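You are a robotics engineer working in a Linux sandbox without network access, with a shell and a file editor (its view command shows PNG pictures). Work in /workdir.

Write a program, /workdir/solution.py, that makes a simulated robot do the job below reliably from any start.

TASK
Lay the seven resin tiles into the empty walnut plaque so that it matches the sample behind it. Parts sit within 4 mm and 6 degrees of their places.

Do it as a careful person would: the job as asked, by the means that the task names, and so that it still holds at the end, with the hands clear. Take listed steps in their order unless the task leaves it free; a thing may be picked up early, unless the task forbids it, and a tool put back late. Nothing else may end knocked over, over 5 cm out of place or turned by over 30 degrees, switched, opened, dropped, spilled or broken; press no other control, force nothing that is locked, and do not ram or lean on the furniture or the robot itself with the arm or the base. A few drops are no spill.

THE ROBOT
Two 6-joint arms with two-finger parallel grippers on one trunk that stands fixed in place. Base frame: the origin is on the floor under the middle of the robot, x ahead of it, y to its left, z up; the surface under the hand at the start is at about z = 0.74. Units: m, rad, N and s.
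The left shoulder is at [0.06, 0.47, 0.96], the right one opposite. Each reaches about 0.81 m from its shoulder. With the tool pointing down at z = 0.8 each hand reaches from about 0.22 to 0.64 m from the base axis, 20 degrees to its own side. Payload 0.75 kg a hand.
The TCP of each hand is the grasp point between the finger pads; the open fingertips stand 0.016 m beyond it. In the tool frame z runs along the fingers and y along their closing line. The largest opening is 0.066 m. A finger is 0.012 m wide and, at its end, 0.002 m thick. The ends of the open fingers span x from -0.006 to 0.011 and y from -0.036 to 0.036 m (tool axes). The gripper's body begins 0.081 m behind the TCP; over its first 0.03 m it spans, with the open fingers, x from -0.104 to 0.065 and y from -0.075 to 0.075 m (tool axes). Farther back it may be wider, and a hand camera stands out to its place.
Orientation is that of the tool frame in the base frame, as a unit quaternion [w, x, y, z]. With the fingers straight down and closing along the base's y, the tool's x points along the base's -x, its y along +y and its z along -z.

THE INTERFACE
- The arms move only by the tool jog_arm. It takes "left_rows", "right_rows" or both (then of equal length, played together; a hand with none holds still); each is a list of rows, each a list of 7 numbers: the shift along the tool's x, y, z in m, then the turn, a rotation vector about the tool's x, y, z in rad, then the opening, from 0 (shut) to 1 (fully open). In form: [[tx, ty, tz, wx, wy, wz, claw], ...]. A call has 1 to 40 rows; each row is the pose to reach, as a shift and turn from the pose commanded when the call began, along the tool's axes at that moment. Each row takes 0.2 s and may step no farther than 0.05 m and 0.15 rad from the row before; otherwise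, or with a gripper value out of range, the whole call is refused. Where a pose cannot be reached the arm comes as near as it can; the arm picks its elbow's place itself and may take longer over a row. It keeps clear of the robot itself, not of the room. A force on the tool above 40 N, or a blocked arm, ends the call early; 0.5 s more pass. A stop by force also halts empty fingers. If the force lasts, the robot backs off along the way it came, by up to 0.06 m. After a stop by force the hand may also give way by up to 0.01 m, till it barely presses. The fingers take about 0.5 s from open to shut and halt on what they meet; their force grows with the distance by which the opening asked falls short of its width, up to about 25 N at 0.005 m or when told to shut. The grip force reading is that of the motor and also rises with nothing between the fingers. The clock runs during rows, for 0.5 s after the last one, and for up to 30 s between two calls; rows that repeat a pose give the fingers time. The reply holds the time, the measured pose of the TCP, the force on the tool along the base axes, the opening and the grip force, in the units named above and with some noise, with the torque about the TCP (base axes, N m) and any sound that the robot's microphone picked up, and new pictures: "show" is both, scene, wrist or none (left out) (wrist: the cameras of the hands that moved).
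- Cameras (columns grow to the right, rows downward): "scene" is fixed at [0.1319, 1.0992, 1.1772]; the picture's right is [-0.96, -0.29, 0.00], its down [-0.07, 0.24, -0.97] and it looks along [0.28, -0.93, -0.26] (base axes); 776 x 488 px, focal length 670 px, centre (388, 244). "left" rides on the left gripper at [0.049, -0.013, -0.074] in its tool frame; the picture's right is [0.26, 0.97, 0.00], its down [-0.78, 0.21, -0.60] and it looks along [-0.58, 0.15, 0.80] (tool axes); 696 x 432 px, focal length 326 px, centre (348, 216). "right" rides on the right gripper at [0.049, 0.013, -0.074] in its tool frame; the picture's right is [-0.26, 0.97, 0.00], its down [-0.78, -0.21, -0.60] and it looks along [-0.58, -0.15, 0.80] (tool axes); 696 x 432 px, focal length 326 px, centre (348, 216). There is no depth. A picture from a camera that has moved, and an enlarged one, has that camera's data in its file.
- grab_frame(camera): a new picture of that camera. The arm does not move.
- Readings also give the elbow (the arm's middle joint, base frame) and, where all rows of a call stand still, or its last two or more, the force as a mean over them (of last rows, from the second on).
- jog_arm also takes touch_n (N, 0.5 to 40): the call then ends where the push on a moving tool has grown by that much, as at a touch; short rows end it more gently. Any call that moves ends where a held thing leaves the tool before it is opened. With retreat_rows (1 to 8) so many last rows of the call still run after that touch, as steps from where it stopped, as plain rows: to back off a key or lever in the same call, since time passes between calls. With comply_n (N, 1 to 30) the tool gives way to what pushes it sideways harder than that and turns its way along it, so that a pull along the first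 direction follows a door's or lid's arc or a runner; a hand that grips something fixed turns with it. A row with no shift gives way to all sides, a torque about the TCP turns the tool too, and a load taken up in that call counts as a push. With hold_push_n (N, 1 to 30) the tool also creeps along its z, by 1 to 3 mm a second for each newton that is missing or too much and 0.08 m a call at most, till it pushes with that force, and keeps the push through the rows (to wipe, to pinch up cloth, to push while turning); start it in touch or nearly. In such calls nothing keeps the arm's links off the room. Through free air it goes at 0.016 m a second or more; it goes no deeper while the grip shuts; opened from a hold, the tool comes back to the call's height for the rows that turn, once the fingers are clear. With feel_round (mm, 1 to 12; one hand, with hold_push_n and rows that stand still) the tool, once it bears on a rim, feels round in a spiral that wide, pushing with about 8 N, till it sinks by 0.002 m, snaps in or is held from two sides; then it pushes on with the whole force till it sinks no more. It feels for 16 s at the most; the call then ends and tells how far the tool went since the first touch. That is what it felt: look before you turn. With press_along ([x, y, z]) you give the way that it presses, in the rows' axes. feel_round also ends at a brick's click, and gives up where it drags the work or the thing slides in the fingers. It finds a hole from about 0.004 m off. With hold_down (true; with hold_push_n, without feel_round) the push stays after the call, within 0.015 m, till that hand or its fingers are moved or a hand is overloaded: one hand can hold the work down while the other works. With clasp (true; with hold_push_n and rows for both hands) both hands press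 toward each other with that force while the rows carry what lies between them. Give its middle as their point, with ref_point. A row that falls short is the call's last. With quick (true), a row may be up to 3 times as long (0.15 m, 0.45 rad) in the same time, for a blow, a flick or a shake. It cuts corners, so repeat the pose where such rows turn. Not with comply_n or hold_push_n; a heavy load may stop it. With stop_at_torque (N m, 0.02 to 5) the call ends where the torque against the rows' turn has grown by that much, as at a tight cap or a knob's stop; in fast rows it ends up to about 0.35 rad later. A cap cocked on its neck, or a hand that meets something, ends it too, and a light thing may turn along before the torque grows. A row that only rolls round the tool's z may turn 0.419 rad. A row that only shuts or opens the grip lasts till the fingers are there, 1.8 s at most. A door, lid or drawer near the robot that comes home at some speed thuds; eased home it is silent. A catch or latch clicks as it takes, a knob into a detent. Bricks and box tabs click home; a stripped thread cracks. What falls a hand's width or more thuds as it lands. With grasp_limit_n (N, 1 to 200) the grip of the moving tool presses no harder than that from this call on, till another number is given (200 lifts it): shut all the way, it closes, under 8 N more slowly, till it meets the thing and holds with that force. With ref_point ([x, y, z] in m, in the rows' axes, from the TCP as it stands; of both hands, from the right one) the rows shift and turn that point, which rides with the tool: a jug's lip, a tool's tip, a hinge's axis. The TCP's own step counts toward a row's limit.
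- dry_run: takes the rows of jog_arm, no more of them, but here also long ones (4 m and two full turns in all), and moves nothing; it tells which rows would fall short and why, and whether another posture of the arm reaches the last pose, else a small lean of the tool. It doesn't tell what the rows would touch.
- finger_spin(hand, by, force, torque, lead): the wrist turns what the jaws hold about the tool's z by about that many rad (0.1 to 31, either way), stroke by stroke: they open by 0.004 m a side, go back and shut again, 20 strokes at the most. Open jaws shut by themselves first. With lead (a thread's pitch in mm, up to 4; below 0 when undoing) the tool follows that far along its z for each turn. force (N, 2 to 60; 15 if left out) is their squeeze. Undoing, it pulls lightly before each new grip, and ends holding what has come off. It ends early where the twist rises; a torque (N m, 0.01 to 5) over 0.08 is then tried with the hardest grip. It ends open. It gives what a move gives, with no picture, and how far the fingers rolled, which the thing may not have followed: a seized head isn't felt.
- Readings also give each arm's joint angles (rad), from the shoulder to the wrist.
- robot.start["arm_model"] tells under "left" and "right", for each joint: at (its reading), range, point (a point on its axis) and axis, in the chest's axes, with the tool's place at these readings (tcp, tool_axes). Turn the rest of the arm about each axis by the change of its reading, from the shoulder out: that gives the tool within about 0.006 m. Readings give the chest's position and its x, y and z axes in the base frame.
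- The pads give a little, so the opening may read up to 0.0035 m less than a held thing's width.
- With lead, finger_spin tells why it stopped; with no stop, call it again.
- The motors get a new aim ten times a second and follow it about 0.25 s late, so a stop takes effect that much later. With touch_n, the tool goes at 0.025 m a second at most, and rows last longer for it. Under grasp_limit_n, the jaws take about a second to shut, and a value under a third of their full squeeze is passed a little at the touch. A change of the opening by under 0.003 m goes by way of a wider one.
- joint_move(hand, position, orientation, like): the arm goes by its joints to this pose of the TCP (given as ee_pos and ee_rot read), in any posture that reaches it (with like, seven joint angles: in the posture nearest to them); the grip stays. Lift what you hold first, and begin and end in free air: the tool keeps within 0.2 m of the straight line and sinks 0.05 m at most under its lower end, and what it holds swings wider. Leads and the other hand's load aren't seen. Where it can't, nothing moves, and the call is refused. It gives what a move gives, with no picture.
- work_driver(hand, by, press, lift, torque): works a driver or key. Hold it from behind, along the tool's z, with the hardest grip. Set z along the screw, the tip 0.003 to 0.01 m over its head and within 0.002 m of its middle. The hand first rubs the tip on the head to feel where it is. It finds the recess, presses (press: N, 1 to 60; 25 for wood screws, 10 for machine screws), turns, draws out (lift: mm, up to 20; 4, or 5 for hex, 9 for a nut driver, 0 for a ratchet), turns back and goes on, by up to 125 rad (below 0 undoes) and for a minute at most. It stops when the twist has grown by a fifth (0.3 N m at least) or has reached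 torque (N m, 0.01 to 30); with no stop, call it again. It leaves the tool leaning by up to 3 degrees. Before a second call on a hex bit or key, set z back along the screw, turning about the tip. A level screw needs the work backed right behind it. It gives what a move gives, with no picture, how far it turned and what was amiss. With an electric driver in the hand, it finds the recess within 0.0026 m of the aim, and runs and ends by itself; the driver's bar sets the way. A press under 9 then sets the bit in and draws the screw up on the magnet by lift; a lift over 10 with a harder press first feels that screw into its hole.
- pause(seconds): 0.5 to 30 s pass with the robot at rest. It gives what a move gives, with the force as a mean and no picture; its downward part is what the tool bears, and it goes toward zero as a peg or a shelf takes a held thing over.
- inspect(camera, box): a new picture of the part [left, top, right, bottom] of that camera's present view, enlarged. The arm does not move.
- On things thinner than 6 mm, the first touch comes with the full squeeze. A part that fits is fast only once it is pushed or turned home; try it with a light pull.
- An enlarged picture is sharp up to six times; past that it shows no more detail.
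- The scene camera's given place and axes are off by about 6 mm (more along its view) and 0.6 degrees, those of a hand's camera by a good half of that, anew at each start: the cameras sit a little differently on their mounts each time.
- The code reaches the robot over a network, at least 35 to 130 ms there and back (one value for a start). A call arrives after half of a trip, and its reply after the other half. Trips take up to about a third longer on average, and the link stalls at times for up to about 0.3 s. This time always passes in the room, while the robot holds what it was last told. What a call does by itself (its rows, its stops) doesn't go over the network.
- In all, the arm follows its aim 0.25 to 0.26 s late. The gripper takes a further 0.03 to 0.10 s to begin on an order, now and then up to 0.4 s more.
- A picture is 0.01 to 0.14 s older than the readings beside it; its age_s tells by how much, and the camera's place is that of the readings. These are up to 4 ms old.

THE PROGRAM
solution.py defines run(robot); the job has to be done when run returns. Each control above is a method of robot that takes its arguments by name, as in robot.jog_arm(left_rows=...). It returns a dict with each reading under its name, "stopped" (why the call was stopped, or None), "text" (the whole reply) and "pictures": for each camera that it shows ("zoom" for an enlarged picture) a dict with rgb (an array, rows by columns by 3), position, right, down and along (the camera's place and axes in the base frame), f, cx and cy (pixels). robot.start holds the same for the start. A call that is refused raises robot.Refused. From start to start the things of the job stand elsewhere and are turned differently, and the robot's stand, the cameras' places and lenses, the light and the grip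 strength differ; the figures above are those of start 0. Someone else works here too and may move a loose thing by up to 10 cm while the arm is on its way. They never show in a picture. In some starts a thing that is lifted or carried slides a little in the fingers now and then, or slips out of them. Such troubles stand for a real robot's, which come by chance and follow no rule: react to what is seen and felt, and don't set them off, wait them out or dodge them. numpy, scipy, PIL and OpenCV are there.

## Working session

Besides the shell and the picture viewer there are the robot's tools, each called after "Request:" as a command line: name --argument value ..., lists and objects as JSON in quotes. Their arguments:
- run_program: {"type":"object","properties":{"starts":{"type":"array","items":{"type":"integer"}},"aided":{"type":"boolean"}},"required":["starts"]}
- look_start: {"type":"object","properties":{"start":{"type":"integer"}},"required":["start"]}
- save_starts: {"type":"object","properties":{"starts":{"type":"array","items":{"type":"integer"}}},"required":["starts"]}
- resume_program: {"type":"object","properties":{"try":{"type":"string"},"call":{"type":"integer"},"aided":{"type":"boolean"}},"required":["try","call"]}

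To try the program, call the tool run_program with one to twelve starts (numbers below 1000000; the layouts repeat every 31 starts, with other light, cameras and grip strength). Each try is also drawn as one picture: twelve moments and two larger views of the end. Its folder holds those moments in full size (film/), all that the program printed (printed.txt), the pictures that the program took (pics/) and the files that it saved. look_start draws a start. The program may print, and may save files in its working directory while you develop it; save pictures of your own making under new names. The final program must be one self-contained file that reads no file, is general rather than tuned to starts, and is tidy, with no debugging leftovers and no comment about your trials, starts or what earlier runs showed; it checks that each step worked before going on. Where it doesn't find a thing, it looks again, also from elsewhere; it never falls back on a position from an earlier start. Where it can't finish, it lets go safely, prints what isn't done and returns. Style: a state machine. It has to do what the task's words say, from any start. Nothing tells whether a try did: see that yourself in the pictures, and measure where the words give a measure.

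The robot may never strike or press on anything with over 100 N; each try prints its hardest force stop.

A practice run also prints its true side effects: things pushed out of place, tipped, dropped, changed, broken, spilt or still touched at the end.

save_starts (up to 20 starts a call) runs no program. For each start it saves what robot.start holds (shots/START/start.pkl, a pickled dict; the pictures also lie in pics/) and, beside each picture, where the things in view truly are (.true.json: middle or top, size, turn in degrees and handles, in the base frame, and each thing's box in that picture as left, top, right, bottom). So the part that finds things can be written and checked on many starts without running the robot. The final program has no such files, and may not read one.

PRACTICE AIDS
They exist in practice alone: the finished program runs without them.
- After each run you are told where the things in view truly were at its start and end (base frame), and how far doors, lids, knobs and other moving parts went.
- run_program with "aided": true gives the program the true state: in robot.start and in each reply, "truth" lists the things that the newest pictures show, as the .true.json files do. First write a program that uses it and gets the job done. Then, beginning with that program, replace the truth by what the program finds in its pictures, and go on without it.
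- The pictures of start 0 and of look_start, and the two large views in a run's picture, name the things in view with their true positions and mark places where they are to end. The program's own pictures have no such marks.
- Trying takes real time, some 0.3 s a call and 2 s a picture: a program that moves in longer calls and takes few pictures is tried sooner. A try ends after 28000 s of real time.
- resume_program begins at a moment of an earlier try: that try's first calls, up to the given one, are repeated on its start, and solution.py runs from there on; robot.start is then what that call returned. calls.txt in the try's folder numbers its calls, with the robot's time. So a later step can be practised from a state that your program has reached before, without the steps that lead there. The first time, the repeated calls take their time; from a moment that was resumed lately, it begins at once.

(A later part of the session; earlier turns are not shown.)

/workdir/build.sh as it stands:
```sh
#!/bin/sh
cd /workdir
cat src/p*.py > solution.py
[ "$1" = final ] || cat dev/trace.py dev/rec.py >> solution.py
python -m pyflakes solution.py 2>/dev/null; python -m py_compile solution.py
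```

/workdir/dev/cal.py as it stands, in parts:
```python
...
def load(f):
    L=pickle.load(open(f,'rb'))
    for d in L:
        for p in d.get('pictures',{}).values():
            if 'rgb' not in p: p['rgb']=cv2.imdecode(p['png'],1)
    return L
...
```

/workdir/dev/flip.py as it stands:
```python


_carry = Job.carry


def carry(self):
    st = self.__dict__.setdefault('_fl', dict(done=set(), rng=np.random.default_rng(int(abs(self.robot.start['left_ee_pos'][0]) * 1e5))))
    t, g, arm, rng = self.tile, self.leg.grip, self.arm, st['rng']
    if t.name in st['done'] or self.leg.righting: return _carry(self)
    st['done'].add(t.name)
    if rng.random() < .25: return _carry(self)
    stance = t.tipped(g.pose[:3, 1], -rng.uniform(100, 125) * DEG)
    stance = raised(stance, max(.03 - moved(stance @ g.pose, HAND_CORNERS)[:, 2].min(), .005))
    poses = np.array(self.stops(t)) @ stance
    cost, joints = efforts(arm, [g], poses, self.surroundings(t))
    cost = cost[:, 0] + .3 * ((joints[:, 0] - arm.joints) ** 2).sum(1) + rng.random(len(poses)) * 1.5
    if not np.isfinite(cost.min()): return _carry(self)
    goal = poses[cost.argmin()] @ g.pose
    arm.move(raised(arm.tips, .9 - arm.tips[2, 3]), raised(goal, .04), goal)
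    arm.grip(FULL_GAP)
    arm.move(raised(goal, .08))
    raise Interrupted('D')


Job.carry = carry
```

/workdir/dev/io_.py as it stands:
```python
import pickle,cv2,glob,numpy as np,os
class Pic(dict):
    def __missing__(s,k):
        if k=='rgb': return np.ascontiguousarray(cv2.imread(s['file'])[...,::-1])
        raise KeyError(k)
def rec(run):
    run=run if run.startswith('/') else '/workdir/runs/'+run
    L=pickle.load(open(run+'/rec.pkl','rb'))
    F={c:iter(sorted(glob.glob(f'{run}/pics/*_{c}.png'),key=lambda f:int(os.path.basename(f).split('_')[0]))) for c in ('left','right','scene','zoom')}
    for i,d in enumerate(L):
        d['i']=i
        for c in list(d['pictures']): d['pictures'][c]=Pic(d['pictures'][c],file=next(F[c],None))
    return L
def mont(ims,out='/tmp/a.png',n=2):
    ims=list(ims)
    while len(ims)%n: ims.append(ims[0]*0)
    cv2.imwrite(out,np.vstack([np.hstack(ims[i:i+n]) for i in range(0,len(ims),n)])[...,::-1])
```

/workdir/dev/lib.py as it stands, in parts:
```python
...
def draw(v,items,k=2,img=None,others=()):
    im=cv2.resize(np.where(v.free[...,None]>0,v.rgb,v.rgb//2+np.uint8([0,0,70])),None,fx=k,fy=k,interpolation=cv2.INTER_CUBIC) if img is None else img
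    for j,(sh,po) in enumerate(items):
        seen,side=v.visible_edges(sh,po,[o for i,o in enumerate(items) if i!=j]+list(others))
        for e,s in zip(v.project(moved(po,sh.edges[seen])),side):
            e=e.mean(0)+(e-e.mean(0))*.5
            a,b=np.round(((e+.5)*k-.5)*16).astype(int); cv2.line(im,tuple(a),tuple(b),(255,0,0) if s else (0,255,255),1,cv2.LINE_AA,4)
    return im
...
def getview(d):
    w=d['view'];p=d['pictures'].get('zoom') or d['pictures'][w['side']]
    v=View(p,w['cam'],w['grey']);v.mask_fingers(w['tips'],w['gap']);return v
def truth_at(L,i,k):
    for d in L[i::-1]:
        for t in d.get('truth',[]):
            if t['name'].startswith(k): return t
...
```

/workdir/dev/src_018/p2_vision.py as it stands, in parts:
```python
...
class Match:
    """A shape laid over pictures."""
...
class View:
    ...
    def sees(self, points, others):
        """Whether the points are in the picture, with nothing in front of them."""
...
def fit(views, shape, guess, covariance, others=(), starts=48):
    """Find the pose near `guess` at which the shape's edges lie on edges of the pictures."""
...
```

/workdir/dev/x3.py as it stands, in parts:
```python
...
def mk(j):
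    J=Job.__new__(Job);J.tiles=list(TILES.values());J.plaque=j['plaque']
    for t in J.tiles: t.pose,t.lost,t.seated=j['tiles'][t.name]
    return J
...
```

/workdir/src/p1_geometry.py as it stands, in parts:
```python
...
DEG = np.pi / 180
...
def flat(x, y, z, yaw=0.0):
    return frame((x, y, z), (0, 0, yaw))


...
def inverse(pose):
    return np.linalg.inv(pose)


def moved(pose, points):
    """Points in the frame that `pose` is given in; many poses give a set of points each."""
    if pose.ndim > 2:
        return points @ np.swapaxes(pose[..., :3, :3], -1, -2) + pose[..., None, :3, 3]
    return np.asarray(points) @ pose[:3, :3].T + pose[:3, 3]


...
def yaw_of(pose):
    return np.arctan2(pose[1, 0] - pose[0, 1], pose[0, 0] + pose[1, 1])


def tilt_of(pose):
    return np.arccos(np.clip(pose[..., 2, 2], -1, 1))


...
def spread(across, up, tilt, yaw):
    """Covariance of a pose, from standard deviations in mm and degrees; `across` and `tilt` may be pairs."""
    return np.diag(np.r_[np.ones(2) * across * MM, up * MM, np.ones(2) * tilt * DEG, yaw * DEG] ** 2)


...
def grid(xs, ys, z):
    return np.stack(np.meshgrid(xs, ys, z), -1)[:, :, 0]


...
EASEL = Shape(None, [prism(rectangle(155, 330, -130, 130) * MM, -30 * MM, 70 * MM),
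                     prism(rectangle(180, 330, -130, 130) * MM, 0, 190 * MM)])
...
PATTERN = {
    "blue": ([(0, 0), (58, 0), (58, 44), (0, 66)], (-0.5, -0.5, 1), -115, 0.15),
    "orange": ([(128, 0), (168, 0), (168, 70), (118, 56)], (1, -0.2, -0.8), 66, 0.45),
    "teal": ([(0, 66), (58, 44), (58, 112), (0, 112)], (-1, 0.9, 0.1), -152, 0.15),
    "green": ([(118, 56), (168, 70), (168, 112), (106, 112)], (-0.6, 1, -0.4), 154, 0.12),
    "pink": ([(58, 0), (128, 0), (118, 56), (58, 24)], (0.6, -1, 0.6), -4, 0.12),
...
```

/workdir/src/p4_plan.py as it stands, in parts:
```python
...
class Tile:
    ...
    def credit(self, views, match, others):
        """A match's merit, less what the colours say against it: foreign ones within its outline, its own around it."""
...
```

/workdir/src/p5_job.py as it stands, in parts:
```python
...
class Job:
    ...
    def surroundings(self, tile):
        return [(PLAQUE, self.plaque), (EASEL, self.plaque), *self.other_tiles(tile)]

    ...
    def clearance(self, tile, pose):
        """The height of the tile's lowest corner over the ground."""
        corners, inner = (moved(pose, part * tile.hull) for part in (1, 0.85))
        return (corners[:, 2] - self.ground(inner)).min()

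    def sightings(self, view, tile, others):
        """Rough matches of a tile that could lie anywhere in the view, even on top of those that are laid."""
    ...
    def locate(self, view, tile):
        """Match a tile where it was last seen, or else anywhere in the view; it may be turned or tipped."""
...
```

```bash
cd /workdir; nproc; ./build.sh; ls runs | awk -F_ '{print $1}' | uniq -c | tail -8; cat dev/x3.py dev/x5.py dev/x8.py dev/y4.py dev/y5.py; cat dev/trace.py dev/rec.py dev/sum.sh
```

```text
2
      1 011
     12 012
      4 013
      4 014
     12 015
     12 016
      2 017
     12 018
from lib import *
import sys,glob,pickle
from multiprocessing import Pool
def mk(j):
    J=Job.__new__(Job);J.tiles=list(TILES.values());J.plaque=j['plaque']
    for t in J.tiles: t.pose,t.lost,t.seated=j['tiles'][t.name]
    return J
def err(L,i,J,t):
    c=truth_at(L,i,'empty')['centre'];tr=truth_at(L,i,t.name);f=t.corners
    mid=moved(inverse(J.plaque)@t.pose,(f.max(0)+f.min(0))/2+(0,0,.008))
    return np.linalg.norm(mid[:2]-(np.array(tr['centre'])-c)[:2])*1e3,tr['centre'][2],tr['tilt']
def one(run):
    L=rec(run);rows=[]
    js=[(d['i'],j) for d in L for j in d.get('job',[])]
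    for (i,j),(i2,j2) in zip(js,js[1:]):
        if j['state']!='inspect' or j2['state']=='recover': continue
        vs=[d for d in L[i:i2+1] if 'view' in d]
        if len(vs)<5: continue
        views=[getview(d) for d in (vs[-5],vs[-3],vs[-1])]
        J=mk(j2);old={t.name:(t.lost,t.seated,err(L,i2,J,t)[0]) for t in J.tiles}
        J=mk(j)
        for view in views:
            seen = fit([view], PLAQUE, J.plaque, spread(1, 0.5, 0.25, 0.3), J.other_tiles(), starts=100)
            view.pose = J.plaque @ inverse(seen.pose) @ view.pose
        for t in J.top_down(filter(J.on_plaque,J.tiles)):
            cov=J.covered(t)
            if not cov: J.measure(views,t)
            rows.append((run[-12:],i2,t.name,cov,bool(t.lost),bool(t.seated),*np.round(err(L,i2,J,t),3).tolist(),old[t.name]))
    return rows
if __name__=='__main__':
    rows=sum(Pool(2).map(one,sorted(glob.glob('/workdir/runs/'+sys.argv[1])),1),[])
    pickle.dump(rows,open('x3.pkl','wb'))
    print(len(rows),'covered',sum(r[3] for r in rows))
    def bad(lost,seated,e,z,tilt):
        ts=.7695<z<.7725 and tilt<3
        return 'LOST' if lost else 'far' if e>4 else 'seat' if seated!=ts else ''
    for r in rows:
        a,b=bad(*r[4:9]),bad(*r[9],*r[7:9])
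        if a or b: print(*r[:9],'|new',a,'|old',b)
from x3 import *
def terr(L,i,J,t,pose):
    c=truth_at(L,i,'empty')['centre'];tr=truth_at(L,i,t.name);f=t.corners
    mid=moved(inverse(J.plaque)@pose,(f.max(0)+f.min(0))/2+(0,0,.009))
    dy=(yaw_of(inverse(J.plaque)@pose)/DEG-90-tr['yaw']+180)%360-180
    if t.name=='white': dy=(dy+60)%120-60
    return np.round([np.linalg.norm(mid[:2]-(np.array(tr['centre'])-c)[:2])*1e3,(mid[2]+RIM_Z-tr['centre'][2])*1e3,dy,tilt_of(pose)/DEG-tr['tilt'],tr['tilt']],1)
def one(run):
    L=rec(run);rows=[]
    js=[(d['i'],j) for d in L for j in d.get('job',[])]
    for (i,j),(i2,j2) in zip(js,js[1:]):
        if j['state'] not in('approach','withdraw') or j2['state']=='recover' or 'view' not in L[i2]: continue
        J=mk(j2);t=TILES[j['tile']];old=None if t.lost else terr(L,i2,J,t,t.pose)
        J=mk(j)
        if J.on_plaque(t): continue
        m=J.locate(getview(L[i2]),t)
        rows.append((run[-12:],i2,j['state'],t.name,m and terr(L,i2,J,t,m.pose),old,m and round(m.merit,2)))
    return rows
if __name__=='__main__':
    rows=sum(Pool(2).map(one,sorted(glob.glob('/workdir/runs/'+sys.argv[1])),1),[])
    for k in (4,5):
        a=np.array([r[k] for r in rows if r[k] is not None]);print(len(a),len(rows),np.percentile(abs(a),[50,90,99,100],axis=0).T[:4].tolist())
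    def bad(e): return e is None or e[0]>9 or abs(e[1])>2.5 or abs(e[2])>4 or abs(e[3])>4
    for r in rows:
        if bad(r[4]) or bad(r[5]): print(*r)
from x5 import *
def one(run):
    L=rec(run);rows=[]
    js=[(d['i'],j) for d in L for j in d.get('job',[])]
    for (i,j),(i2,j2) in zip(js,js[1:]):
        if j['state']!='search': continue
        J=mk(j2);old={t.name:None if t.lost else terr(L,i2,J,t,t.pose) for t in J.tiles}
        J=mk(j);merits={t:0 for t in J.tiles if t.lost};n=0
        for d in L[i+1:i2+1]:
            if 'view' not in d: continue
            v=getview(d);n+=1
            for t in merits:
                m=J.locate(v,t)
                if m and m.merit>merits[t]: t.pose,t.lost,merits[t]=m.pose,False,m.merit
            if all(merits.values()): break
        for t in merits: rows.append((run[-12:],i2,n,t.name,None if t.lost else terr(L,i2,J,t,t.pose),old[t.name],round(merits[t],2),truth_at(L,i2,t.name)['centre']))
    return rows
if __name__=='__main__':
    rows=sum(Pool(2).map(one,sorted(glob.glob('/workdir/runs/'+sys.argv[1])),1),[])
    for k in (4,5):
        a=np.array([r[k] for r in rows if r[k] is not None]);print(len(a),len(rows),np.percentile(abs(a),[50,90,99,100],axis=0).T[:4].round(1).tolist())
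    def bad(e): return e is None or e[0]>18 or abs(e[1])>8 or abs(e[2])>8 or abs(e[3])>8
    for r in rows:
        if bad(r[4]): print(*r)
from x5 import *
import time
ims=[]
for a in sys.argv[1:]:
    run,I,k=a.split(':');L=rec(run);I=int(I)
    j=[j for d in L[:I] for j in d.get('job',[])][-1]
    J=mk(j);t=TILES[k];t.tumbled=True;v=getview(L[I]);o=J.surroundings(t);t0=time.time()
    m=J.locate(v,t)
    print(a,m and (round(m.merit,2),m.pieces,round(tilt_of(m.pose)/DEG),round(J.clearance(t,m.pose)*1e3,1),V6(inverse(J.plaque)@m.pose)),truth_at(L,I,k),round(time.time()-t0,1))
    ims.append(draw(v,[(t.shape,m.pose)] if m else [],1,others=o))
mont(ims)
from x5 import *
run,I,k=sys.argv[1].split(':');L=rec(run);I=int(I)
j=[j for d in L[:I] for j in d.get('job',[])][-1]
J=mk(j);t=TILES[k];t.tumbled=True;v=getview(L[I]);o=J.surroundings(t)
ms=sorted(J.sightings(v,t,o),key=lambda m:-t.credit([v],m,o))[:6];ims=[]
for m in ms:
    q=refit([v],t.shape,m.pose,spread(4, 3, 0.4, 4), spread(5, 6, 9, 8), o)
    print(*[(round(x.merit,2),round(t.credit([v],x,o),2),x.pieces,round(tilt_of(x.pose)/DEG),round(J.clearance(t,x.pose)*1e3,1)) for x in(m,q)])
    c=(v.project(ms[0].pose[:3,3])*3).astype(int);im=np.pad(draw(v,[(t.shape,q.pose)],3,others=o),((220,220),(220,220),(0,0)))
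    ims.append(im[c[1]:c[1]+440,c[0]:c[0]+440])
mont(ims,n=3)


def _V(p):
    v = as_vector(p)
    return ' '.join(f'{x:.1f}' for x in np.r_[v[:3] * 1e3, v[3:] / DEG])


def _trace(name):
    f = getattr(Job, name)

    def g(self):
        _REC.log[-1].setdefault('job', []).append(dict(state=name, plaque=self.plaque, side=self.arm.side, tile=self.tile and self.tile.name, held=self.held,
            tiles={t.name: (t.pose, t.lost, t.seated) for t in self.tiles}))
        n = len(_REC.log)
        r = f(self)
        t, L = self.tile, self.leg
        s = f'#{n}-{len(_REC.log) - 1} {max(d.get("time_s", 0) for d in _REC.log[-3:]):.0f}s {name}>{r and r.__name__}'
        if name == 'plan' and r.__name__ == 'approach':
            s += f' == {t.name} {L.arm.side} {"FINAL" if L.final else "RIGHT" if L.righting else "stop"} c{L.cost:.1f} h{heading_of(L.grip.pose) / DEG:.0f} l{np.arcsin(L.grip.pose[2, 0]) / DEG:.0f} w{L.grip.width * 1e3:.1f} room {self.entry(t)[1] * 1e3:.1f} seated {t.seated}'
        if name in ('approach',): s += f' at {_V(t.pose)} tilt {tilt_of(t.pose) / DEG:.0f}'
        if name in ('grasp', 'lift', 'carry') and self.held is not None: s += f' gap {self.arm.gap * 1e3:.1f} held {_V(L.grip.pose @ self.held)}'
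        if name in ('insert', 'put_down') and self.held is not None: s += f' rel {_V(inverse(L.target) @ self.arm.tips @ self.held)}'
        if name in ('slide',): s += f' off {_V(inverse(self.place_of(t)) @ self.arm.tips @ self.held)}'
        if name == 'inspect':
            for u in self.tiles:
                if self.on_plaque(u) and not u.lost:
                    v = _V(inverse(self.place_of(u)) @ u.pose).split()
                    s += f' {u.name[:2]}({",".join(v[:2] + v[5:]) if u.seated else "UP " + ",".join(v)})'
        if name == 'search': s += ' lost ' + str([u.name for u in self.tiles if u.lost]) + (f' {t.name} at {_V(t.pose)} tilt {tilt_of(t.pose) / DEG:.0f}' if t else '')
        print(s)
        return r
    g.__name__ = name
    setattr(Job, name, g)


for _n in 'prepare find_plaque read_sample search plan approach grasp lift carry tip_over put_down insert slide release withdraw inspect recover finish'.split():
    if hasattr(Job, _n): _trace(_n)
_look = Job.look


def _look2(self, *a, **k):
    v = _look(self, *a, **k)
    _REC.log[-1]['view'] = dict(side=self.arm.side, cam=v.pose, tips=self.arm.tips, gap=self.arm.gap, grey=v.grey, plaque=self.plaque, tile=self.tile and self.tile.name,
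                                held=self.held, tiles={t.name: (t.pose, t.lost, t.seated) for t in self.tiles})
    return v


Job.look = _look2


import pickle as _pickle


class _Recorder:
    def __init__(self, robot):
        self._robot, self.start, self.Refused, self.log = robot, robot.start, robot.Refused, []
        self._keep('start', {}, robot.start)

    def _keep(self, name, args, reply):
        d = {k: v for k, v in reply.items() if k != 'pictures'}
        d['pictures'] = {c: {k: v for k, v in p.items() if k != 'rgb'} for c, p in reply.get('pictures', {}).items()}
        d['call'], d['args'] = name, args
        self.log.append(d)

    def __getattr__(self, name):
        def call(**args):
            try:
                reply = getattr(self._robot, name)(**args)
            except self.Refused as e:
                self._keep(name, args, {'refused': str(e)})
                raise
            self._keep(name, args, reply)
            return reply
        return call


_run = run


def run(robot):
    rec = _Recorder(robot)
    global _REC
    _REC = rec
    import contextlib, traceback
    try:
        with open('out.txt', 'w') as f, contextlib.redirect_stdout(f):
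            _run(rec)
    finally:
        print(''.join(l for l in open('out.txt') if not l.startswith(('#', 'A move')))[-500:])
        _pickle.dump(rec.log, open('rec.pkl', 'wb'))
#!/bin/sh
cd /workdir/runs; echo "run legs nudges up insfail graspfail lost drops stops"
for s in $1_*; do o=$s/out.txt; echo $s $(grep -c "plan>approach" $o) $(grep -c "seated True" $o) $(grep -c "UP" $o) $(grep -c "insert>release" $o) $(grep -c "grasp>withdraw\|grasp>release\|lift>release" $o) $(grep -c "approach>search\|withdraw>search\|inspect>search\|approach>inspect" $o) $(grep -c "early: D\|left the tool" $o) $(grep "A move" $o | grep -vc "early: D\|left the tool"); done
```

```bash
cd /workdir; head -20 dev/lib.py; ./build.sh; cat dev/flip.py >> solution.py; python -m py_compile solution.py
```

```text
import os
os.environ['OMP_NUM_THREADS']=os.environ['OPENBLAS_NUM_THREADS']='1'
if os.path.exists('/tmp/a.png'): os.remove('/tmp/a.png')
import glob as _g
for _f in sorted(_g.glob('/workdir/src/p*.py')): exec(compile(open(_f).read(),_f,'exec'))
from io_ import *
np.set_printoptions(linewidth=200,suppress=True,precision=2)
def draw(v,items,k=2,img=None,others=()):
    im=cv2.resize(np.where(v.free[...,None]>0,v.rgb,v.rgb//2+np.uint8([0,0,70])),None,fx=k,fy=k,interpolation=cv2.INTER_CUBIC) if img is None else img
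    for j,(sh,po) in enumerate(items):
        seen,side=v.visible_edges(sh,po,[o for i,o in enumerate(items) if i!=j]+list(others))
        for e,s in zip(v.project(moved(po,sh.edges[seen])),side):
            e=e.mean(0)+(e-e.mean(0))*.5
            a,b=np.round(((e+.5)*k-.5)*16).astype(int); cv2.line(im,tuple(a),tuple(b),(255,0,0) if s else (0,255,255),1,cv2.LINE_AA,4)
    return im
TILES={k:Tile(k) for k in PATTERN}
def getview(d):
    w=d['view'];p=d['pictures'].get('zoom') or d['pictures'][w['side']]
    v=View(p,w['cam'],w['grey']);v.mask_fingers(w['tips'],w['gap']);return v
def truth_at(L,i,k):
```

Request:
run_program --starts '[3,10]' --aided true

```text
start 3: the program ran to its end; ended at 1415 s after 565 calls; force stops 0; side effects: none; picture: runs/019_start3/film.png
truly, at the start (base frame, m): green inlay tile middle [0.458, 0.189, 0.758], turned -60.0 degrees; pink inlay tile middle [0.486, 0.289, 0.758], turned -165.0 degrees; orange inlay tile middle [0.57, 0.193, 0.758], turned -25.0 degrees; white inlay tile middle [0.592, 0.293, 0.758], turned -60.0 degrees; teal inlay tile middle [0.468, -0.205, 0.758], turned -170.0 degrees; purple inlay tile middle [0.531, -0.396, 0.754], turned 11.0 degrees; blue inlay tile middle [0.587, -0.219, 0.758], turned -55.0 degrees; empty walnut plaque middle [0.532, -0.01, 0.758], turned -90.0 degrees; inlay work board middle [0.672, -0.01, 0.748], turned -90.0 degrees
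truly, at the end (base frame, m): green inlay tile middle [0.56, -0.063, 0.771], turned -90.0 degrees; pink inlay tile middle [0.503, -0.017, 0.771], turned -90.0 degrees; orange inlay tile middle [0.512, -0.069, 0.771], turned -90.0 degrees; white inlay tile middle [0.532, -0.014, 0.771], turned -90.0 degrees; teal inlay tile middle [0.552, 0.046, 0.771], turned -90.0 degrees; purple inlay tile middle [0.561, -0.015, 0.771], turned -90.0 degrees; blue inlay tile middle [0.508, 0.046, 0.771], turned -90.0 degrees
All seven tiles are in place.

start 10: the program ran to its end; ended at 1562 s after 601 calls; force stops 0; side effects: none; picture: runs/019_start10/film.png
truly, at the start (base frame, m): green inlay tile middle [0.458, 0.239, 0.758], turned -60.0 degrees; pink inlay tile middle [0.486, 0.339, 0.758], turned -165.0 degrees; orange inlay tile middle [0.591, 0.232, 0.758], turned -72.0 degrees; white inlay tile middle [0.598, 0.333, 0.758], turned -50.0 degrees; teal inlay tile middle [0.468, -0.155, 0.758], turned -170.0 degrees; purple inlay tile middle [0.531, -0.303, 0.758], turned 68.0 degrees; blue inlay tile middle [0.587, -0.169, 0.758], turned -55.0 degrees; empty walnut plaque middle [0.532, 0.04, 0.758], turned -90.0 degrees
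truly, at the end (base frame, m): green inlay tile middle [0.562, -0.015, 0.771], turned -90.0 degrees; pink inlay tile middle [0.504, 0.028, 0.771], turned -90.0 degrees; orange inlay tile middle [0.513, -0.021, 0.771], turned -90.0 degrees; white inlay tile middle [0.532, 0.037, 0.771], turned -90.0 degrees; teal inlay tile middle [0.555, 0.095, 0.771], turned -90.0 degrees; purple inlay tile middle [0.562, 0.035, 0.771], turned -90.0 degrees; blue inlay tile middle [0.509, 0.095, 0.771], turned -90.0 degrees
All seven tiles are in place.
```

```bash
cd /workdir; for s in 3 10; do echo == $s; grep -E "plan>|search>|early|tip_over|grasp>(w|r)|lift>r|approach>(s|p)" runs/019_start$s/out.txt | cut -c1-150; done
```

```text
== 3
#27-31 106s search>plan lost []
#32-31 106s plan>approach == blue right FINAL c4.5 h69 l30 w43.9 room 4.0 seated False
A move ended early: D
#63-66 190s search>plan lost [] blue at 464.4 -282.6 765.8 178.2 22.9 -4.3 tilt 177
#67-66 190s plan>approach == blue right RIGHT c16.2 h-111 l-42 w55.4 room 4.0 seated False
#74-75 216s carry>tip_over gap 54.1 held 0.0 0.9 0.9 -2.9 -0.4 -4.0
#76-79 225s tip_over>search
#80-82 234s search>plan lost [] blue at 361.5 -143.3 741.1 -0.7 0.9 94.2 tilt 1
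#83-82 234s plan>approach == blue right FINAL c5.9 h69 l36 w43.9 room 4.0 seated False
#107-106 285s plan>approach == orange left stop c6.9 h-170 l12 w31.8 room 4.0 seated False
#126-125 326s plan>approach == orange right FINAL c3.4 h10 l6 w31.8 room 4.0 seated False
#149-148 379s plan>approach == teal right FINAL c5.9 h69 l39 w45.8 room 2.8 seated False
#149-150 387s approach>plan at 484.3 -195.7 749.1 -0.2 0.1 -79.1 tilt 0
#151-150 387s plan>approach == teal right FINAL c6.3 h69 l39 w45.8 room 2.8 seated False
A move ended early: D
#184-185 469s search>plan lost [] teal at 370.3 2.1 757.7 109.5 -142.6 -1.0 tilt 179
#186-185 469s plan>approach == teal left RIGHT c20.4 h-180 l-42 w57.0 room 2.8 seated False
#188-192 492s grasp>withdraw
#195-194 498s plan>approach == teal left RIGHT c20.6 h-180 l-42 w57.0 room 2.8 seated False
#196-200 514s grasp>withdraw
#203-202 520s plan>approach == teal left RIGHT c22.6 h-180 l-42 w57.0 room 2.8 seated False
#210-212 546s carry>tip_over gap 56.1 held -0.8 0.1 -1.4 0.2 1.1 -0.0
#213-216 556s tip_over>search
#217-218 562s search>plan lost [] teal at 367.6 103.8 739.0 0.0 -0.0 -145.4 tilt 0
#219-218 562s plan>approach == teal left FINAL c4.9 h0 l36 w43.4 room 2.8 seated False
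#219-220 572s approach>search at 367.6 103.8 739.0 0.0 -0.0 -145.4 tilt 0
#221-221 580s search>plan lost [] teal at 367.9 104.4 739.1 0.2 -0.0 -145.6 tilt 0
#222-221 580s plan>approach == teal left FINAL c4.9 h0 l36 w43.4 room 2.8 seated False
#246-245 638s plan>approach == green left stop c7.6 h-168 l-0 w43.2 room 2.1 seated False
#259-258 668s plan>approach == green right FINAL c4.2 h12 l30 w43.2 room 2.1 seated False
#285-284 729s plan>approach == pink left FINAL c5.4 h-62 l24 w34.7 room 1.6 seated False
A move ended early: D
#317-317 804s search>plan lost [] pink at 457.8 285.2 766.6 -159.7 -72.7 -1.4 tilt 175
#318-317 804s plan>approach == pink left RIGHT c15.9 h-62 l-42 w45.5 room 1.8 seated False
#324-325 830s carry>tip_over gap 44.2 held -1.7 -2.8 -2.6 -3.0 8.4 11.2
#326-329 840s tip_over>search
#330-331 847s search>plan lost [] pink at 456.7 287.2 750.1 -1.1 0.5 -22.0 tilt 1
#332-331 847s plan>approach == pink left FINAL c6.0 h-90 l36 w35.6 room 1.8 seated False
#355-354 896s plan>approach == green right FINAL c3.9 h12 l24 w43.2 room 2.2 seated True
#373-372 938s plan>approach == orange right FINAL c3.4 h10 l6 w31.8 room 0.8 seated False
#399-398 994s plan>approach == purple right FINAL c4.4 h62 l30 w26.4 room 1.4 seated False
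A move ended early: D
A move ended early: out of reach
#434-434 1080s search>plan lost [] purple at 531.6 -282.7 767.7 116.1 -131.8 -0.3 tilt 176
#435-434 1080s plan>approach == purple right RIGHT c14.3 h12 l-42 w50.8 room 1.4 seated False
#435-436 1089s approach>plan at 530.7 -286.6 766.4 125.4 -128.0 7.9 tilt 175
#437-436 1089s plan>approach == purple right RIGHT c14.9 h12 l-42 w50.8 room 1.4 seated False
#443-444 1108s carry>tip_over gap 49.9 held -1.8 -0.3 0.6 0.1 0.4 -0.2
#445-448 1118s tip_over>search
#449-450 1124s search>plan lost [] purple at 463.0 -278.6 749.3 -3.0 0.6 110.3 tilt 3
#451-450 1124s plan>approach == purple right FINAL c6.1 h12 l36 w36.2 room 1.4 seated False
#477-476 1182s plan>approach == white left FINAL c3.8 h-62 l30 w32.2 room 1.4 seated False
A move ended early: D
#525-525 1314s search>plan lost [] white at 486.0 161.6 765.1 -179.4 2.5 -0.4 tilt 179
#526-525 1314s plan>approach == white left RIGHT c16.7 h-62 l-42 w54.1 room 1.9 seated False
#532-533 1342s carry>tip_over gap 53.8 held -0.3 -0.3 1.1 -3.7 -0.9 0.1
#534-537 1351s tip_over>search
#538-539 1357s search>plan lost [] white at 463.4 287.3 749.9 -0.0 -0.1 -29.8 tilt 0
#540-539 1357s plan>approach == white left FINAL c6.0 h-62 l24 w32.2 room 1.9 seated False
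#565-564 1409s plan>finish
== 10
#27-31 106s search>plan lost []
#32-31 106s plan>approach == blue right stop c6.9 h-180 l-12 w43.4 room 4.0 seated False
#48-47 140s plan>approach == blue left FINAL c3.1 h0 l6 w43.4 room 4.0 seated False
#70-69 190s plan>approach == orange left FINAL c4.4 h-74 l24 w50.3 room 4.0 seated False
A move ended early: D
#103-109 312s search>inspect lost [] orange at 601.5 -93.7 795.8 -69.9 -107.1 40.8 tilt 123
#114-114 333s search>inspect lost [] orange at 588.9 -53.4 801.6 -94.1 -106.2 38.1 tilt 136
#119-119 348s search>inspect lost [] orange at 564.8 92.0 793.2 87.3 119.4 -47.6 tilt 137
#124-125 375s search>plan lost [] orange at 461.8 7.0 766.8 -2.8 -9.8 87.9 tilt 9
#126-125 375s plan>approach == orange right FINAL c5.5 h-0 l36 w31.9 room 4.0 seated False
#126-128 400s approach>search at 461.8 7.0 766.8 -2.8 -9.8 87.9 tilt 9
#129-130 410s search>plan lost [] orange at 370.9 13.1 756.9 -72.3 -162.6 6.3 tilt 175
#131-130 410s plan>approach == orange right RIGHT c17.7 h-170 l-42 w45.8 room 4.0 seated False
#138-140 452s carry>tip_over gap 43.2 held 8.2 0.6 3.0 0.3 1.2 5.1
#141-144 462s tip_over>search
#145-146 468s search>plan lost [] orange at 381.5 -63.4 740.1 -0.2 -1.3 91.0 tilt 1
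#147-146 468s plan>approach == orange right FINAL c5.4 h10 l30 w31.8 room 4.0 seated False
#170-169 521s plan>approach == teal right stop c6.3 h0 l-0 w43.4 room 2.9 seated False
#184-183 553s plan>approach == teal left FINAL c3.3 h0 l18 w43.4 room 2.9 seated False
#210-209 615s plan>approach == green left stop c8.4 h12 l-0 w43.2 room 2.6 seated False
A move ended early: D
#233-237 678s search>plan lost [] green at 392.3 191.3 741.0 0.0 -0.0 94.2 tilt 0
#238-237 678s plan>approach == green left FINAL c5.7 h-74 l39 w36.4 room 2.6 seated False
A move ended early: out of reach
#250-249 705s plan>approach == green left FINAL c6.8 h-74 l36 w36.4 room 2.6 seated False
A move ended early: out of reach
#260-259 724s plan>approach == green left FINAL c8.7 h-74 l39 w36.4 room 2.6 seated False
A move ended early: out of reach
#270-269 743s plan>approach == green left stop c9.2 h-0 l-0 w43.2 room 2.6 seated False
#284-283 774s plan>approach == green right FINAL c5.7 h12 l39 w43.2 room 2.6 seated False
#309-308 835s plan>approach == pink left FINAL c4.9 h-62 l12 w34.7 room 1.6 seated False
A move ended early: D
#343-344 924s search>plan lost [] pink at 560.0 307.8 768.9 -136.8 -33.4 -83.7 tilt 117
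#345-344 924s plan>approach == pink left RIGHT c9.2 h90 l0 w16.5 room 1.7 seated False
#345-346 936s approach>plan at 560.9 308.6 769.8 -168.6 -40.2 -27.5 tilt 161
#347-346 936s plan>approach == pink left RIGHT c13.1 h-62 l-54 w45.5 room 1.7 seated False
#354-356 966s carry>tip_over gap 39.5 held -1.5 1.2 -0.5 -1.3 4.9 6.4
#357-360 975s tip_over>search
#361-363 986s search>plan lost [] pink at 373.2 -28.8 742.0 -0.9 1.4 131.9 tilt 1
#364-363 986s plan>approach == pink left FINAL c6.2 h-90 l24 w35.6 room 1.7 seated False
#391-390 1046s plan>approach == teal left FINAL c3.3 h0 l18 w43.4 room 3.1 seated True
#406-405 1078s plan>approach == teal left FINAL c3.3 h0 l18 w43.4 room 3.1 seated True
#423-422 1117s plan>approach == purple right stop c9.1 h62 l-0 w26.4 room 1.2 seated False
#441-440 1158s plan>approach == purple left FINAL c5.5 h0 l30 w37.2 room 1.2 seated False
A move ended early: stopped in row 8 (left hand): the held thing left the tool; the commanded pose is now the measured one
#453-457 1204s search>plan lost [] purple at 361.3 -52.5 739.0 -0.0 0.0 -50.7 tilt 0
#458-457 1204s plan>approach == purple left FINAL c7.5 h0 l30 w37.2 room 1.2 seated False
#487-486 1272s plan>approach == pink left FINAL c4.6 h10 l18 w52.6 room 1.9 seated True
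#502-501 1305s plan>approach == pink left FINAL c4.6 h10 l18 w52.6 room 1.8 seated True
#519-518 1340s plan>approach == white left FINAL c3.3 h-62 l18 w32.2 room 1.5 seated False
A move ended early: D
#567-568 1476s search>plan lost [] white at 498.0 347.4 749.3 0.0 0.0 75.1 tilt 0
#569-568 1476s plan>approach == white left FINAL c3.6 h-0 l24 w33.8 room 1.2 seated False
#569-570 1488s approach>plan at 499.8 345.9 750.0 0.0 0.0 -48.4 tilt 0
#571-570 1488s plan>approach == white left FINAL c5.0 h-0 l30 w33.8 room 1.2 seated False
#600-599 1555s plan>finish
```

```bash
cd /workdir; sed -n '/^#103-109/,/^#131-130/p' runs/019_start10/out.txt | cut -c1-170; cd dev; sed -n 20,60p lib.py; cat io_.py | head -40; python - <<'E'
from lib import *
L=rec('019_start10')
print([(d['i']) for d in L[100:132] if 'view' in d])
E
```

```text
#103-109 312s search>inspect lost [] orange at 601.5 -93.7 795.8 -69.9 -107.1 40.8 tilt 123
#110-113 329s inspect>search bl(-0.5,0.9,0.3)
#114-114 333s search>inspect lost [] orange at 588.9 -53.4 801.6 -94.1 -106.2 38.1 tilt 136
#115-118 344s inspect>search bl(-0.8,0.9,-0.1)
#119-119 348s search>inspect lost [] orange at 564.8 92.0 793.2 87.3 119.4 -47.6 tilt 137
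#120-123 366s inspect>search bl(-0.5,0.9,-0.0)
#124-125 375s search>plan lost [] orange at 461.8 7.0 766.8 -2.8 -9.8 87.9 tilt 9
#126-125 375s plan>approach == orange right FINAL c5.5 h-0 l36 w31.9 room 4.0 seated False
#126-128 400s approach>search at 461.8 7.0 766.8 -2.8 -9.8 87.9 tilt 9
#129-130 410s search>plan lost [] orange at 370.9 13.1 756.9 -72.3 -162.6 6.3 tilt 175
#131-130 410s plan>approach == orange right RIGHT c17.7 h-170 l-42 w45.8 room 4.0 seated False
def truth_at(L,i,k):
    for d in L[i::-1]:
        for t in d.get('truth',[]):
            if t['name'].startswith(k): return t
def true_rel(L,i,k):
    "pose of a tile in the plaque frame (flat), tilt"
    t=truth_at(L,i,k);c=truth_at(L,len(L)-1,'empty')['centre'];f=TILES[k].corners
    return flat(t['centre'][0]-c[0],t['centre'][1]-c[1],t['centre'][2]-.009-RIM_Z,(t['yaw']+90)*DEG)@flat(*-(f.max(0)+f.min(0))/2),t['tilt']
def V6(p): return as_vector(p)*[1e3,1e3,1e3,1/DEG,1/DEG,1/DEG]
SEAT_DEPTH=RIM_Z-SEAT_Z
import pickle,cv2,glob,numpy as np,os
class Pic(dict):
    def __missing__(s,k):
        if k=='rgb': return np.ascontiguousarray(cv2.imread(s['file'])[...,::-1])
        raise KeyError(k)
def rec(run):
    run=run if run.startswith('/') else '/workdir/runs/'+run
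    L=pickle.load(open(run+'/rec.pkl','rb'))
    F={c:iter(sorted(glob.glob(f'{run}/pics/*_{c}.png'),key=lambda f:int(os.path.basename(f).split('_')[0]))) for c in ('left','right','scene','zoom')}
    for i,d in enumerate(L):
        d['i']=i
        for c in list(d['pictures']): d['pictures'][c]=Pic(d['pictures'][c],file=next(F[c],None))
    return L
def mont(ims,out='/tmp/a.png',n=2):
    ims=list(ims)
    while len(ims)%n: ims.append(ims[0]*0)
    cv2.imwrite(out,np.vstack([np.hstack(ims[i:i+n]) for i in range(0,len(ims),n)])[...,::-1])
[100, 101, 102, 104, 106, 107, 109, 110, 111, 112, 113, 114, 115, 116, 117, 118, 119, 120, 121, 122, 123, 125, 128, 130]
```

```bash
cd /workdir/dev; cat > y6.py <<'E'
from x5 import *
run,k=sys.argv[1].split(':');L=rec(run);ims=[]
for I in map(int,sys.argv[2:]):
    j=L[I]['job'][0];J=mk(j);t=TILES[k];v=getview(L[I]);o=J.surroundings(t)
    m=fit([v],t.shape,t.pose,spread(.5,.5,.5,.5),o)
    print(I,round(m.merit,2),m.pieces,round(t.credit([v],m,o),2),round(J.clearance(t,m.pose)*1e3,1),truth_at(L,I,k)['centre'])
    ims.append(draw(v,[(t.shape,t.pose)],1,others=o))
mont(ims)
E
python y6.py 019_start10:orange 109 114 119 125
```

```text
109 0.42 16 0.4 10.6 [0.353, 0.037, 0.749]
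114 0.76 15 0.73 12.9 [0.353, 0.037, 0.749]
119 0.68 15 0.64 1.0 [0.353, 0.037, 0.749]
125 0.0 0 -0.03 0.7 [0.353, 0.037, 0.749]
```

View /tmp/a.png

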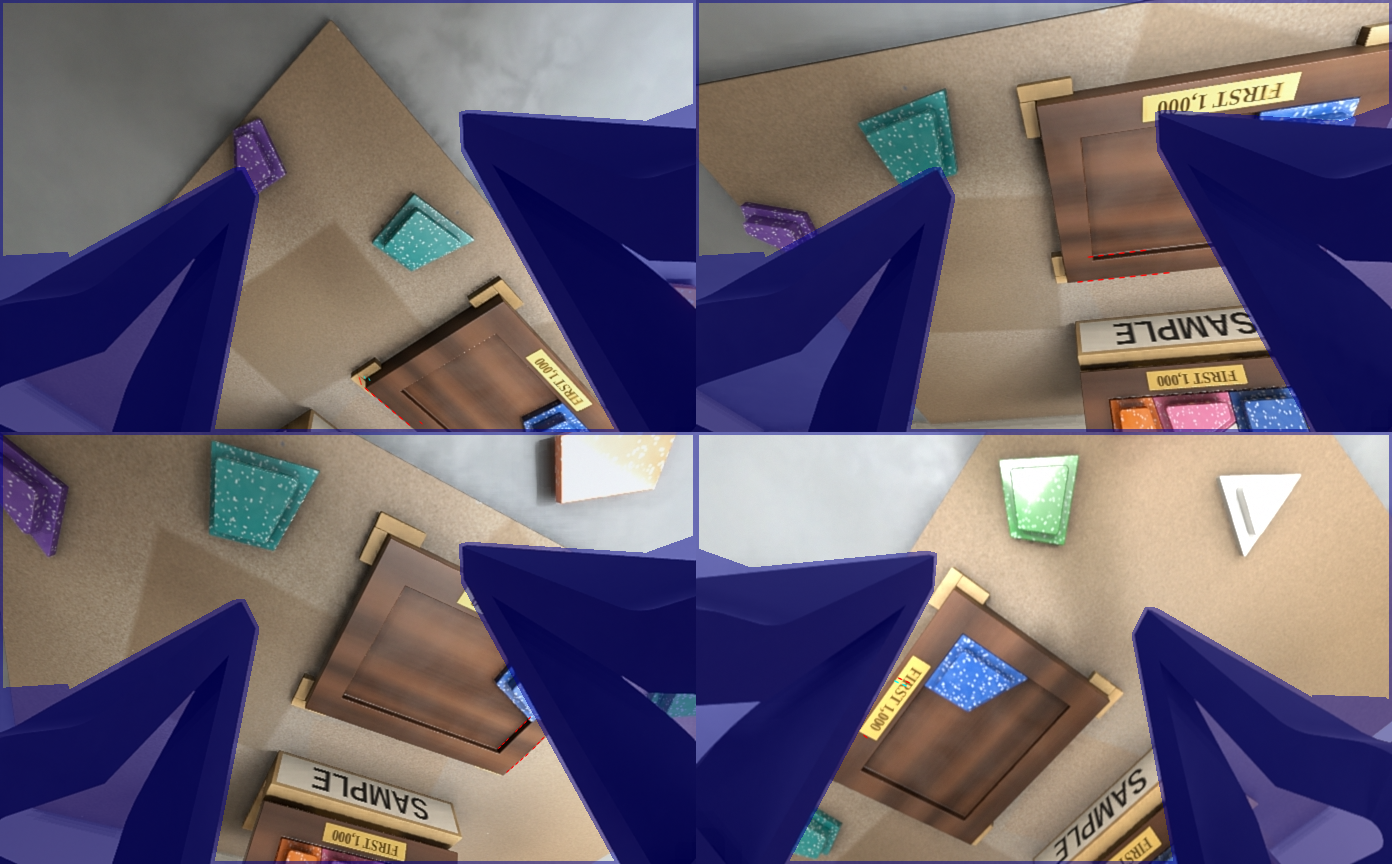

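```bash
cd /workdir/dev; cat > z1.py <<'E'
from x5 import *
rows=[]
for run in sorted(glob.glob('/workdir/runs/'+sys.argv[1])):
    L=rec(run);i=len(L)-1
    if not any('truth' in d for d in L): continue
    j=[j for d in L for j in d.get('job',[])][-1];J=mk(j);pl=truth_at(L,i,'empty')
    P=flat(*pl['centre'][:2],0,(pl['yaw']+90)*DEG)
    for t in J.tiles:
        if not t.seated: continue
        tr=truth_at(L,i,t.name);f=t.corners;mid=(f.max(0)+f.min(0))/2
        e=(moved(inverse(P),tr['centre'])-moved(t.place,mid))[:2]*1e3
        m=(moved(inverse(J.plaque)@t.pose,mid)-moved(t.place,mid))[:2]*1e3
        rows.append((run[-12:],t.name,*e,*m,tr['yaw']-pl['yaw'],yaw_of(inverse(J.plaque)@t.pose)/DEG,pl['centre'],pl['yaw']))
for k in PATTERN:
    a=np.array([r[2:8] for r in rows if r[1]==k])
    print(k,len(a),'true mean',a[:,:2].mean(0),'|e| 50/90/100',np.percentile(np.hypot(*a[:,:2].T),[50,90,100]),'meas-true',(a[:,2:4]-a[:,:2]).mean(0),(a[:,2:4]-a[:,:2]).std(0),'yaw',abs(a[:,4]).max())
for r in rows:
    if np.hypot(*r[2:4])>2.7: print(r[:2],np.round(r[2:8],1),r[8:])
E
python z1.py '01[5-9]_*'
```

```text
Traceback (most recent call last):
  File "/workdir/dev/z1.py", line 4, in <module>
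    L=rec(run);i=len(L)-1
  File "/workdir/dev/io_.py", line 8, in rec
    L=pickle.load(open(run+'/rec.pkl','rb'))
                  ~~~~^^^^^^^^^^^^^^^^^^^^^
FileNotFoundError: [Errno 2] No such file or directory: '/workdir/runs/017_start200/rec.pkl'
```

```bash
cd /workdir/dev; python z1.py '01[5689]_*'
```

```text
blue 38 true mean [-0.65  0.71] |e| 50/90/100 [1.34 1.34 1.34] meas-true [0.01 0.47] [0.46 0.43] yaw 0.0
orange 38 true mean [-0.53 -0.67] |e| 50/90/100 [1.33 1.35 2.29] meas-true [ 0.   -0.29] [0.39 0.4 ] yaw 1.0
teal 38 true mean [0.36 0.82] |e| 50/90/100 [1.34 1.34 2.34] meas-true [0.36 0.3 ] [0.49 0.45] yaw 1.0
green 38 true mean [ 0.07 -0.57] |e| 50/90/100 [0.94 1.61 2.27] meas-true [ 0.4  -0.18] [0.45 0.5 ] yaw 1.0
pink 37 true mean [-0.73 -0.67] |e| 50/90/100 [1.36 2.22 2.22] meas-true [-0.1  -0.05] [0.29 0.46] yaw 1.0
purple 36 true mean [0.69 0.12] |e| 50/90/100 [1.18 2.18 2.6 ] meas-true [ 0.4 -0.1] [0.41 0.45] yaw 0.0
white 37 true mean [-0.14 -0.17] |e| 50/90/100 [1.04 2.13 2.49] meas-true [0.23 0.06] [0.39 0.37] yaw 1.0
```

```bash
cd /workdir/dev; cat > z2.py <<'E'
from x5 import *
def one(a):
    run,maxn=a
    L=rec(run);rows=[]
    js=[(d['i'],j) for d in L for j in d.get('job',[])];todo=[]
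    for (i,j),(i2,j2) in zip(js,js[1:]):
        if j['state']!='search' or j['tile'] is None: continue
        for k,(p,lost,s) in j['tiles'].items():
            if lost: todo+=[(j,k,d) for d in L[i+1:i2+1] if 'view' in d]
    rng=np.random.default_rng(0)
    todo.sort(key=lambda a:rng.random()-(truth_at(L,a[2]['i'],a[1])['tilt']>40)*.5-(a[1] in('orange','white'))*.4)
    for j,k,d in todo[:maxn]:
        J=mk(j);t=TILES[k];t.tumbled=True;v=getview(d);o=J.surroundings(t)
        ms=[m for m in J.sightings(v,t,o) if m.merit>.25]
        rows.append((run,d['i'],k,j,[(m.pose,m.pieces,m.support) for m in ms]))
    pickle.dump(rows,open('/tmp/z2_'+run.split('/')[-1]+'.pkl','wb'))
    return len(rows)
if __name__=='__main__':
    runs=[(r,40 if r[-3:] in('132','134','115') or '019_' in r else 10) for r in sorted(glob.glob('/workdir/runs/01[689]_*'))[::-1]]
    print(Pool(2).map(one,runs,1))
E
time python z2.py
```

```text
Still running in the background as job /tmp/bash_jobs.1000/baf516675f35 (pid 6208).
```

```bash
J=/tmp/bash_jobs.1000/baf516675f35; ls $J; cat $J/rc $J/stdout $J/stderr; ls /tmp/z2_* | wc -l; pgrep -af z2.py
```

```text
pid
rc
stderr
stdout
waiter
0
[12, 16, 10, 7, 10, 5, 7, 11, 40, 10, 8, 5, 5, 7, 4, 3, 10, 5, 10, 5, 10, 40, 9, 10, 6, 8]

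real	10m50.779s
user	21m6.967s
sys	0m0.445s
26
```

```bash
cd /workdir/dev; cp -r ../src src_019; cat > z3.py <<'E'
from x5 import *
def truth_next(L,i,k):
    for d in L[i:]:
        for t in d.get('truth',[]):
            if t['name'].startswith(k): return t
    return truth_at(L,i,k)
def one(f):
    rows=[];L=None
    for run,i,k,j,ms in pickle.load(open(f,'rb')):
        L=L or rec(run)
        J=mk(j);t=TILES[k];v=getview(L[i]);o=J.surroundings(t)
        ms=sorted((Match(p,None,n,s) for p,n,s in ms),key=lambda m:-m.merit)[:150]
        J.sightings=lambda *a:ms
        m=J.locate(v,t);tr=truth_next(L,i,k);c=truth_at(L,i,'empty')['centre']
        p=np.r_[moved(J.plaque,np.array(tr['centre'])-c)[:2],tr['centre'][2]]
        vis=v.sees(p+grid([-.02,0,.02],[-.02,0,.02],0).reshape(-1,3),[(EASEL,J.plaque)]).mean()
        if m is None: lab='none' if vis<.7 else 'MISS';info=()
        else:
            e=np.linalg.norm((moved(m.pose,(0,0,.008))-p)[:2])*1e3;dt=abs(tilt_of(m.pose)/DEG-tr['tilt'])
            lab='ok' if e<22 and dt<15 else 'WRONG' if e<50 else 'FALSE'
            info=(round(e),round(tilt_of(m.pose)/DEG),round(m.merit,2),m.pieces,round(t.credit([v],m,o),2))
        rows.append((lab,run.split('/')[-1],i,k,round(vis,1),tr['tilt'],*info))
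    return rows
if __name__=='__main__':
    rows=sum(Pool(2).map(one,sorted(glob.glob('/tmp/z2_*')),1),[])
    import collections;print(collections.Counter(r[0] for r in rows))
    for r in sorted(rows):
        if r[0].isupper(): print(*r)
E
time python z3.py
```

```text
Counter({'ok': 154, 'none': 75, 'WRONG': 25, 'FALSE': 12, 'MISS': 7})
FALSE 016_start114 80 orange 1.0 0 109 119 0.72 25 0.71
FALSE 016_start115 377 purple 1.0 161 94 119 0.68 27 0.6
FALSE 016_start117 106 orange 1.0 5 138 141 0.79 16 0.74
FALSE 016_start118 116 orange 0.0 7 88 81 0.71 36 0.7
FALSE 016_start118 389 white 0.0 0 392 74 0.65 9 0.65
FALSE 016_start120 458 white 0.0 0 233 119 0.6 9 0.58
FALSE 018_start130 146 orange 1.0 33 139 128 0.7 19 0.66
FALSE 018_start132 75 orange 1.0 0 212 129 0.78 18 0.77
FALSE 018_start134 103 orange 0.0 0 169 77 0.78 24 0.76
FALSE 019_start10 114 orange 0.0 180 225 136 0.75 15 0.72
FALSE 019_start10 119 orange 0.8 180 226 130 0.72 21 0.67
FALSE 019_start10 125 orange 0.0 180 92 9 0.66 19 0.63
MISS 016_start115 82 orange 1.0 0
MISS 016_start115 385 purple 1.0 161
MISS 016_start115 965 white 1.0 0
MISS 018_start130 96 orange 1.0 22
MISS 018_start130 109 orange 0.9 22
MISS 018_start132 300 pink 0.8 80
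MISS 018_start132 349 pink 1.0 80
WRONG 016_start111 42 blue 0.7 0 9 167 0.79 20 0.78
WRONG 016_start112 144 teal 1.0 15 11 128 0.59 48 0.58
WRONG 016_start113 319 pink 1.0 25 9 0 0.59 44 0.58
WRONG 016_start114 213 green 0.8 9 2 122 0.67 16 0.66
WRONG 016_start114 444 white 1.0 0 15 169 0.79 35 0.78
WRONG 016_start115 878 pink 1.0 16 18 164 0.75 37 0.74
WRONG 016_start115 969 white 0.4 0 13 178 0.74 14 0.73
WRONG 016_start116 134 green 0.7 0 5 121 0.72 17 0.71
WRONG 016_start116 276 white 1.0 0 14 176 0.78 17 0.78
WRONG 016_start116 302 white 1.0 0 8 111 0.76 35 0.75
WRONG 016_start118 344 white 0.6 25 16 151 0.82 23 0.82
WRONG 016_start118 379 white 0.7 0 12 178 0.68 13 0.65
WRONG 018_start124 43 blue 0.7 0 8 168 0.78 20 0.77
WRONG 018_start124 301 white 1.0 0 16 171 0.74 27 0.74
WRONG 018_start124 323 white 0.9 14 11 131 0.7 17 0.69
WRONG 018_start130 134 orange 1.0 33 4 108 0.65 39 0.61
WRONG 018_start132 86 orange 1.0 0 9 169 0.65 42 0.64
WRONG 018_start132 279 pink 1.0 80 26 80 0.75 43 0.75
WRONG 018_start132 316 pink 1.0 80 28 81 0.6 19 0.6
WRONG 018_start132 357 pink 1.0 80 24 79 0.76 43 0.75
WRONG 018_start132 371 pink 1.0 80 8 163 0.63 34 0.59
WRONG 018_start134 246 pink 1.0 20 11 149 0.73 35 0.72
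WRONG 018_start146 181 green 1.0 21 9 171 0.68 28 0.62
WRONG 018_start154 107 teal 1.0 0 10 139 0.74 40 0.73
WRONG 019_start10 344 pink 1.0 163 5 117 0.64 28 0.63
real	1m4.257s
user	2m5.489s
sys	0m0.282s
```

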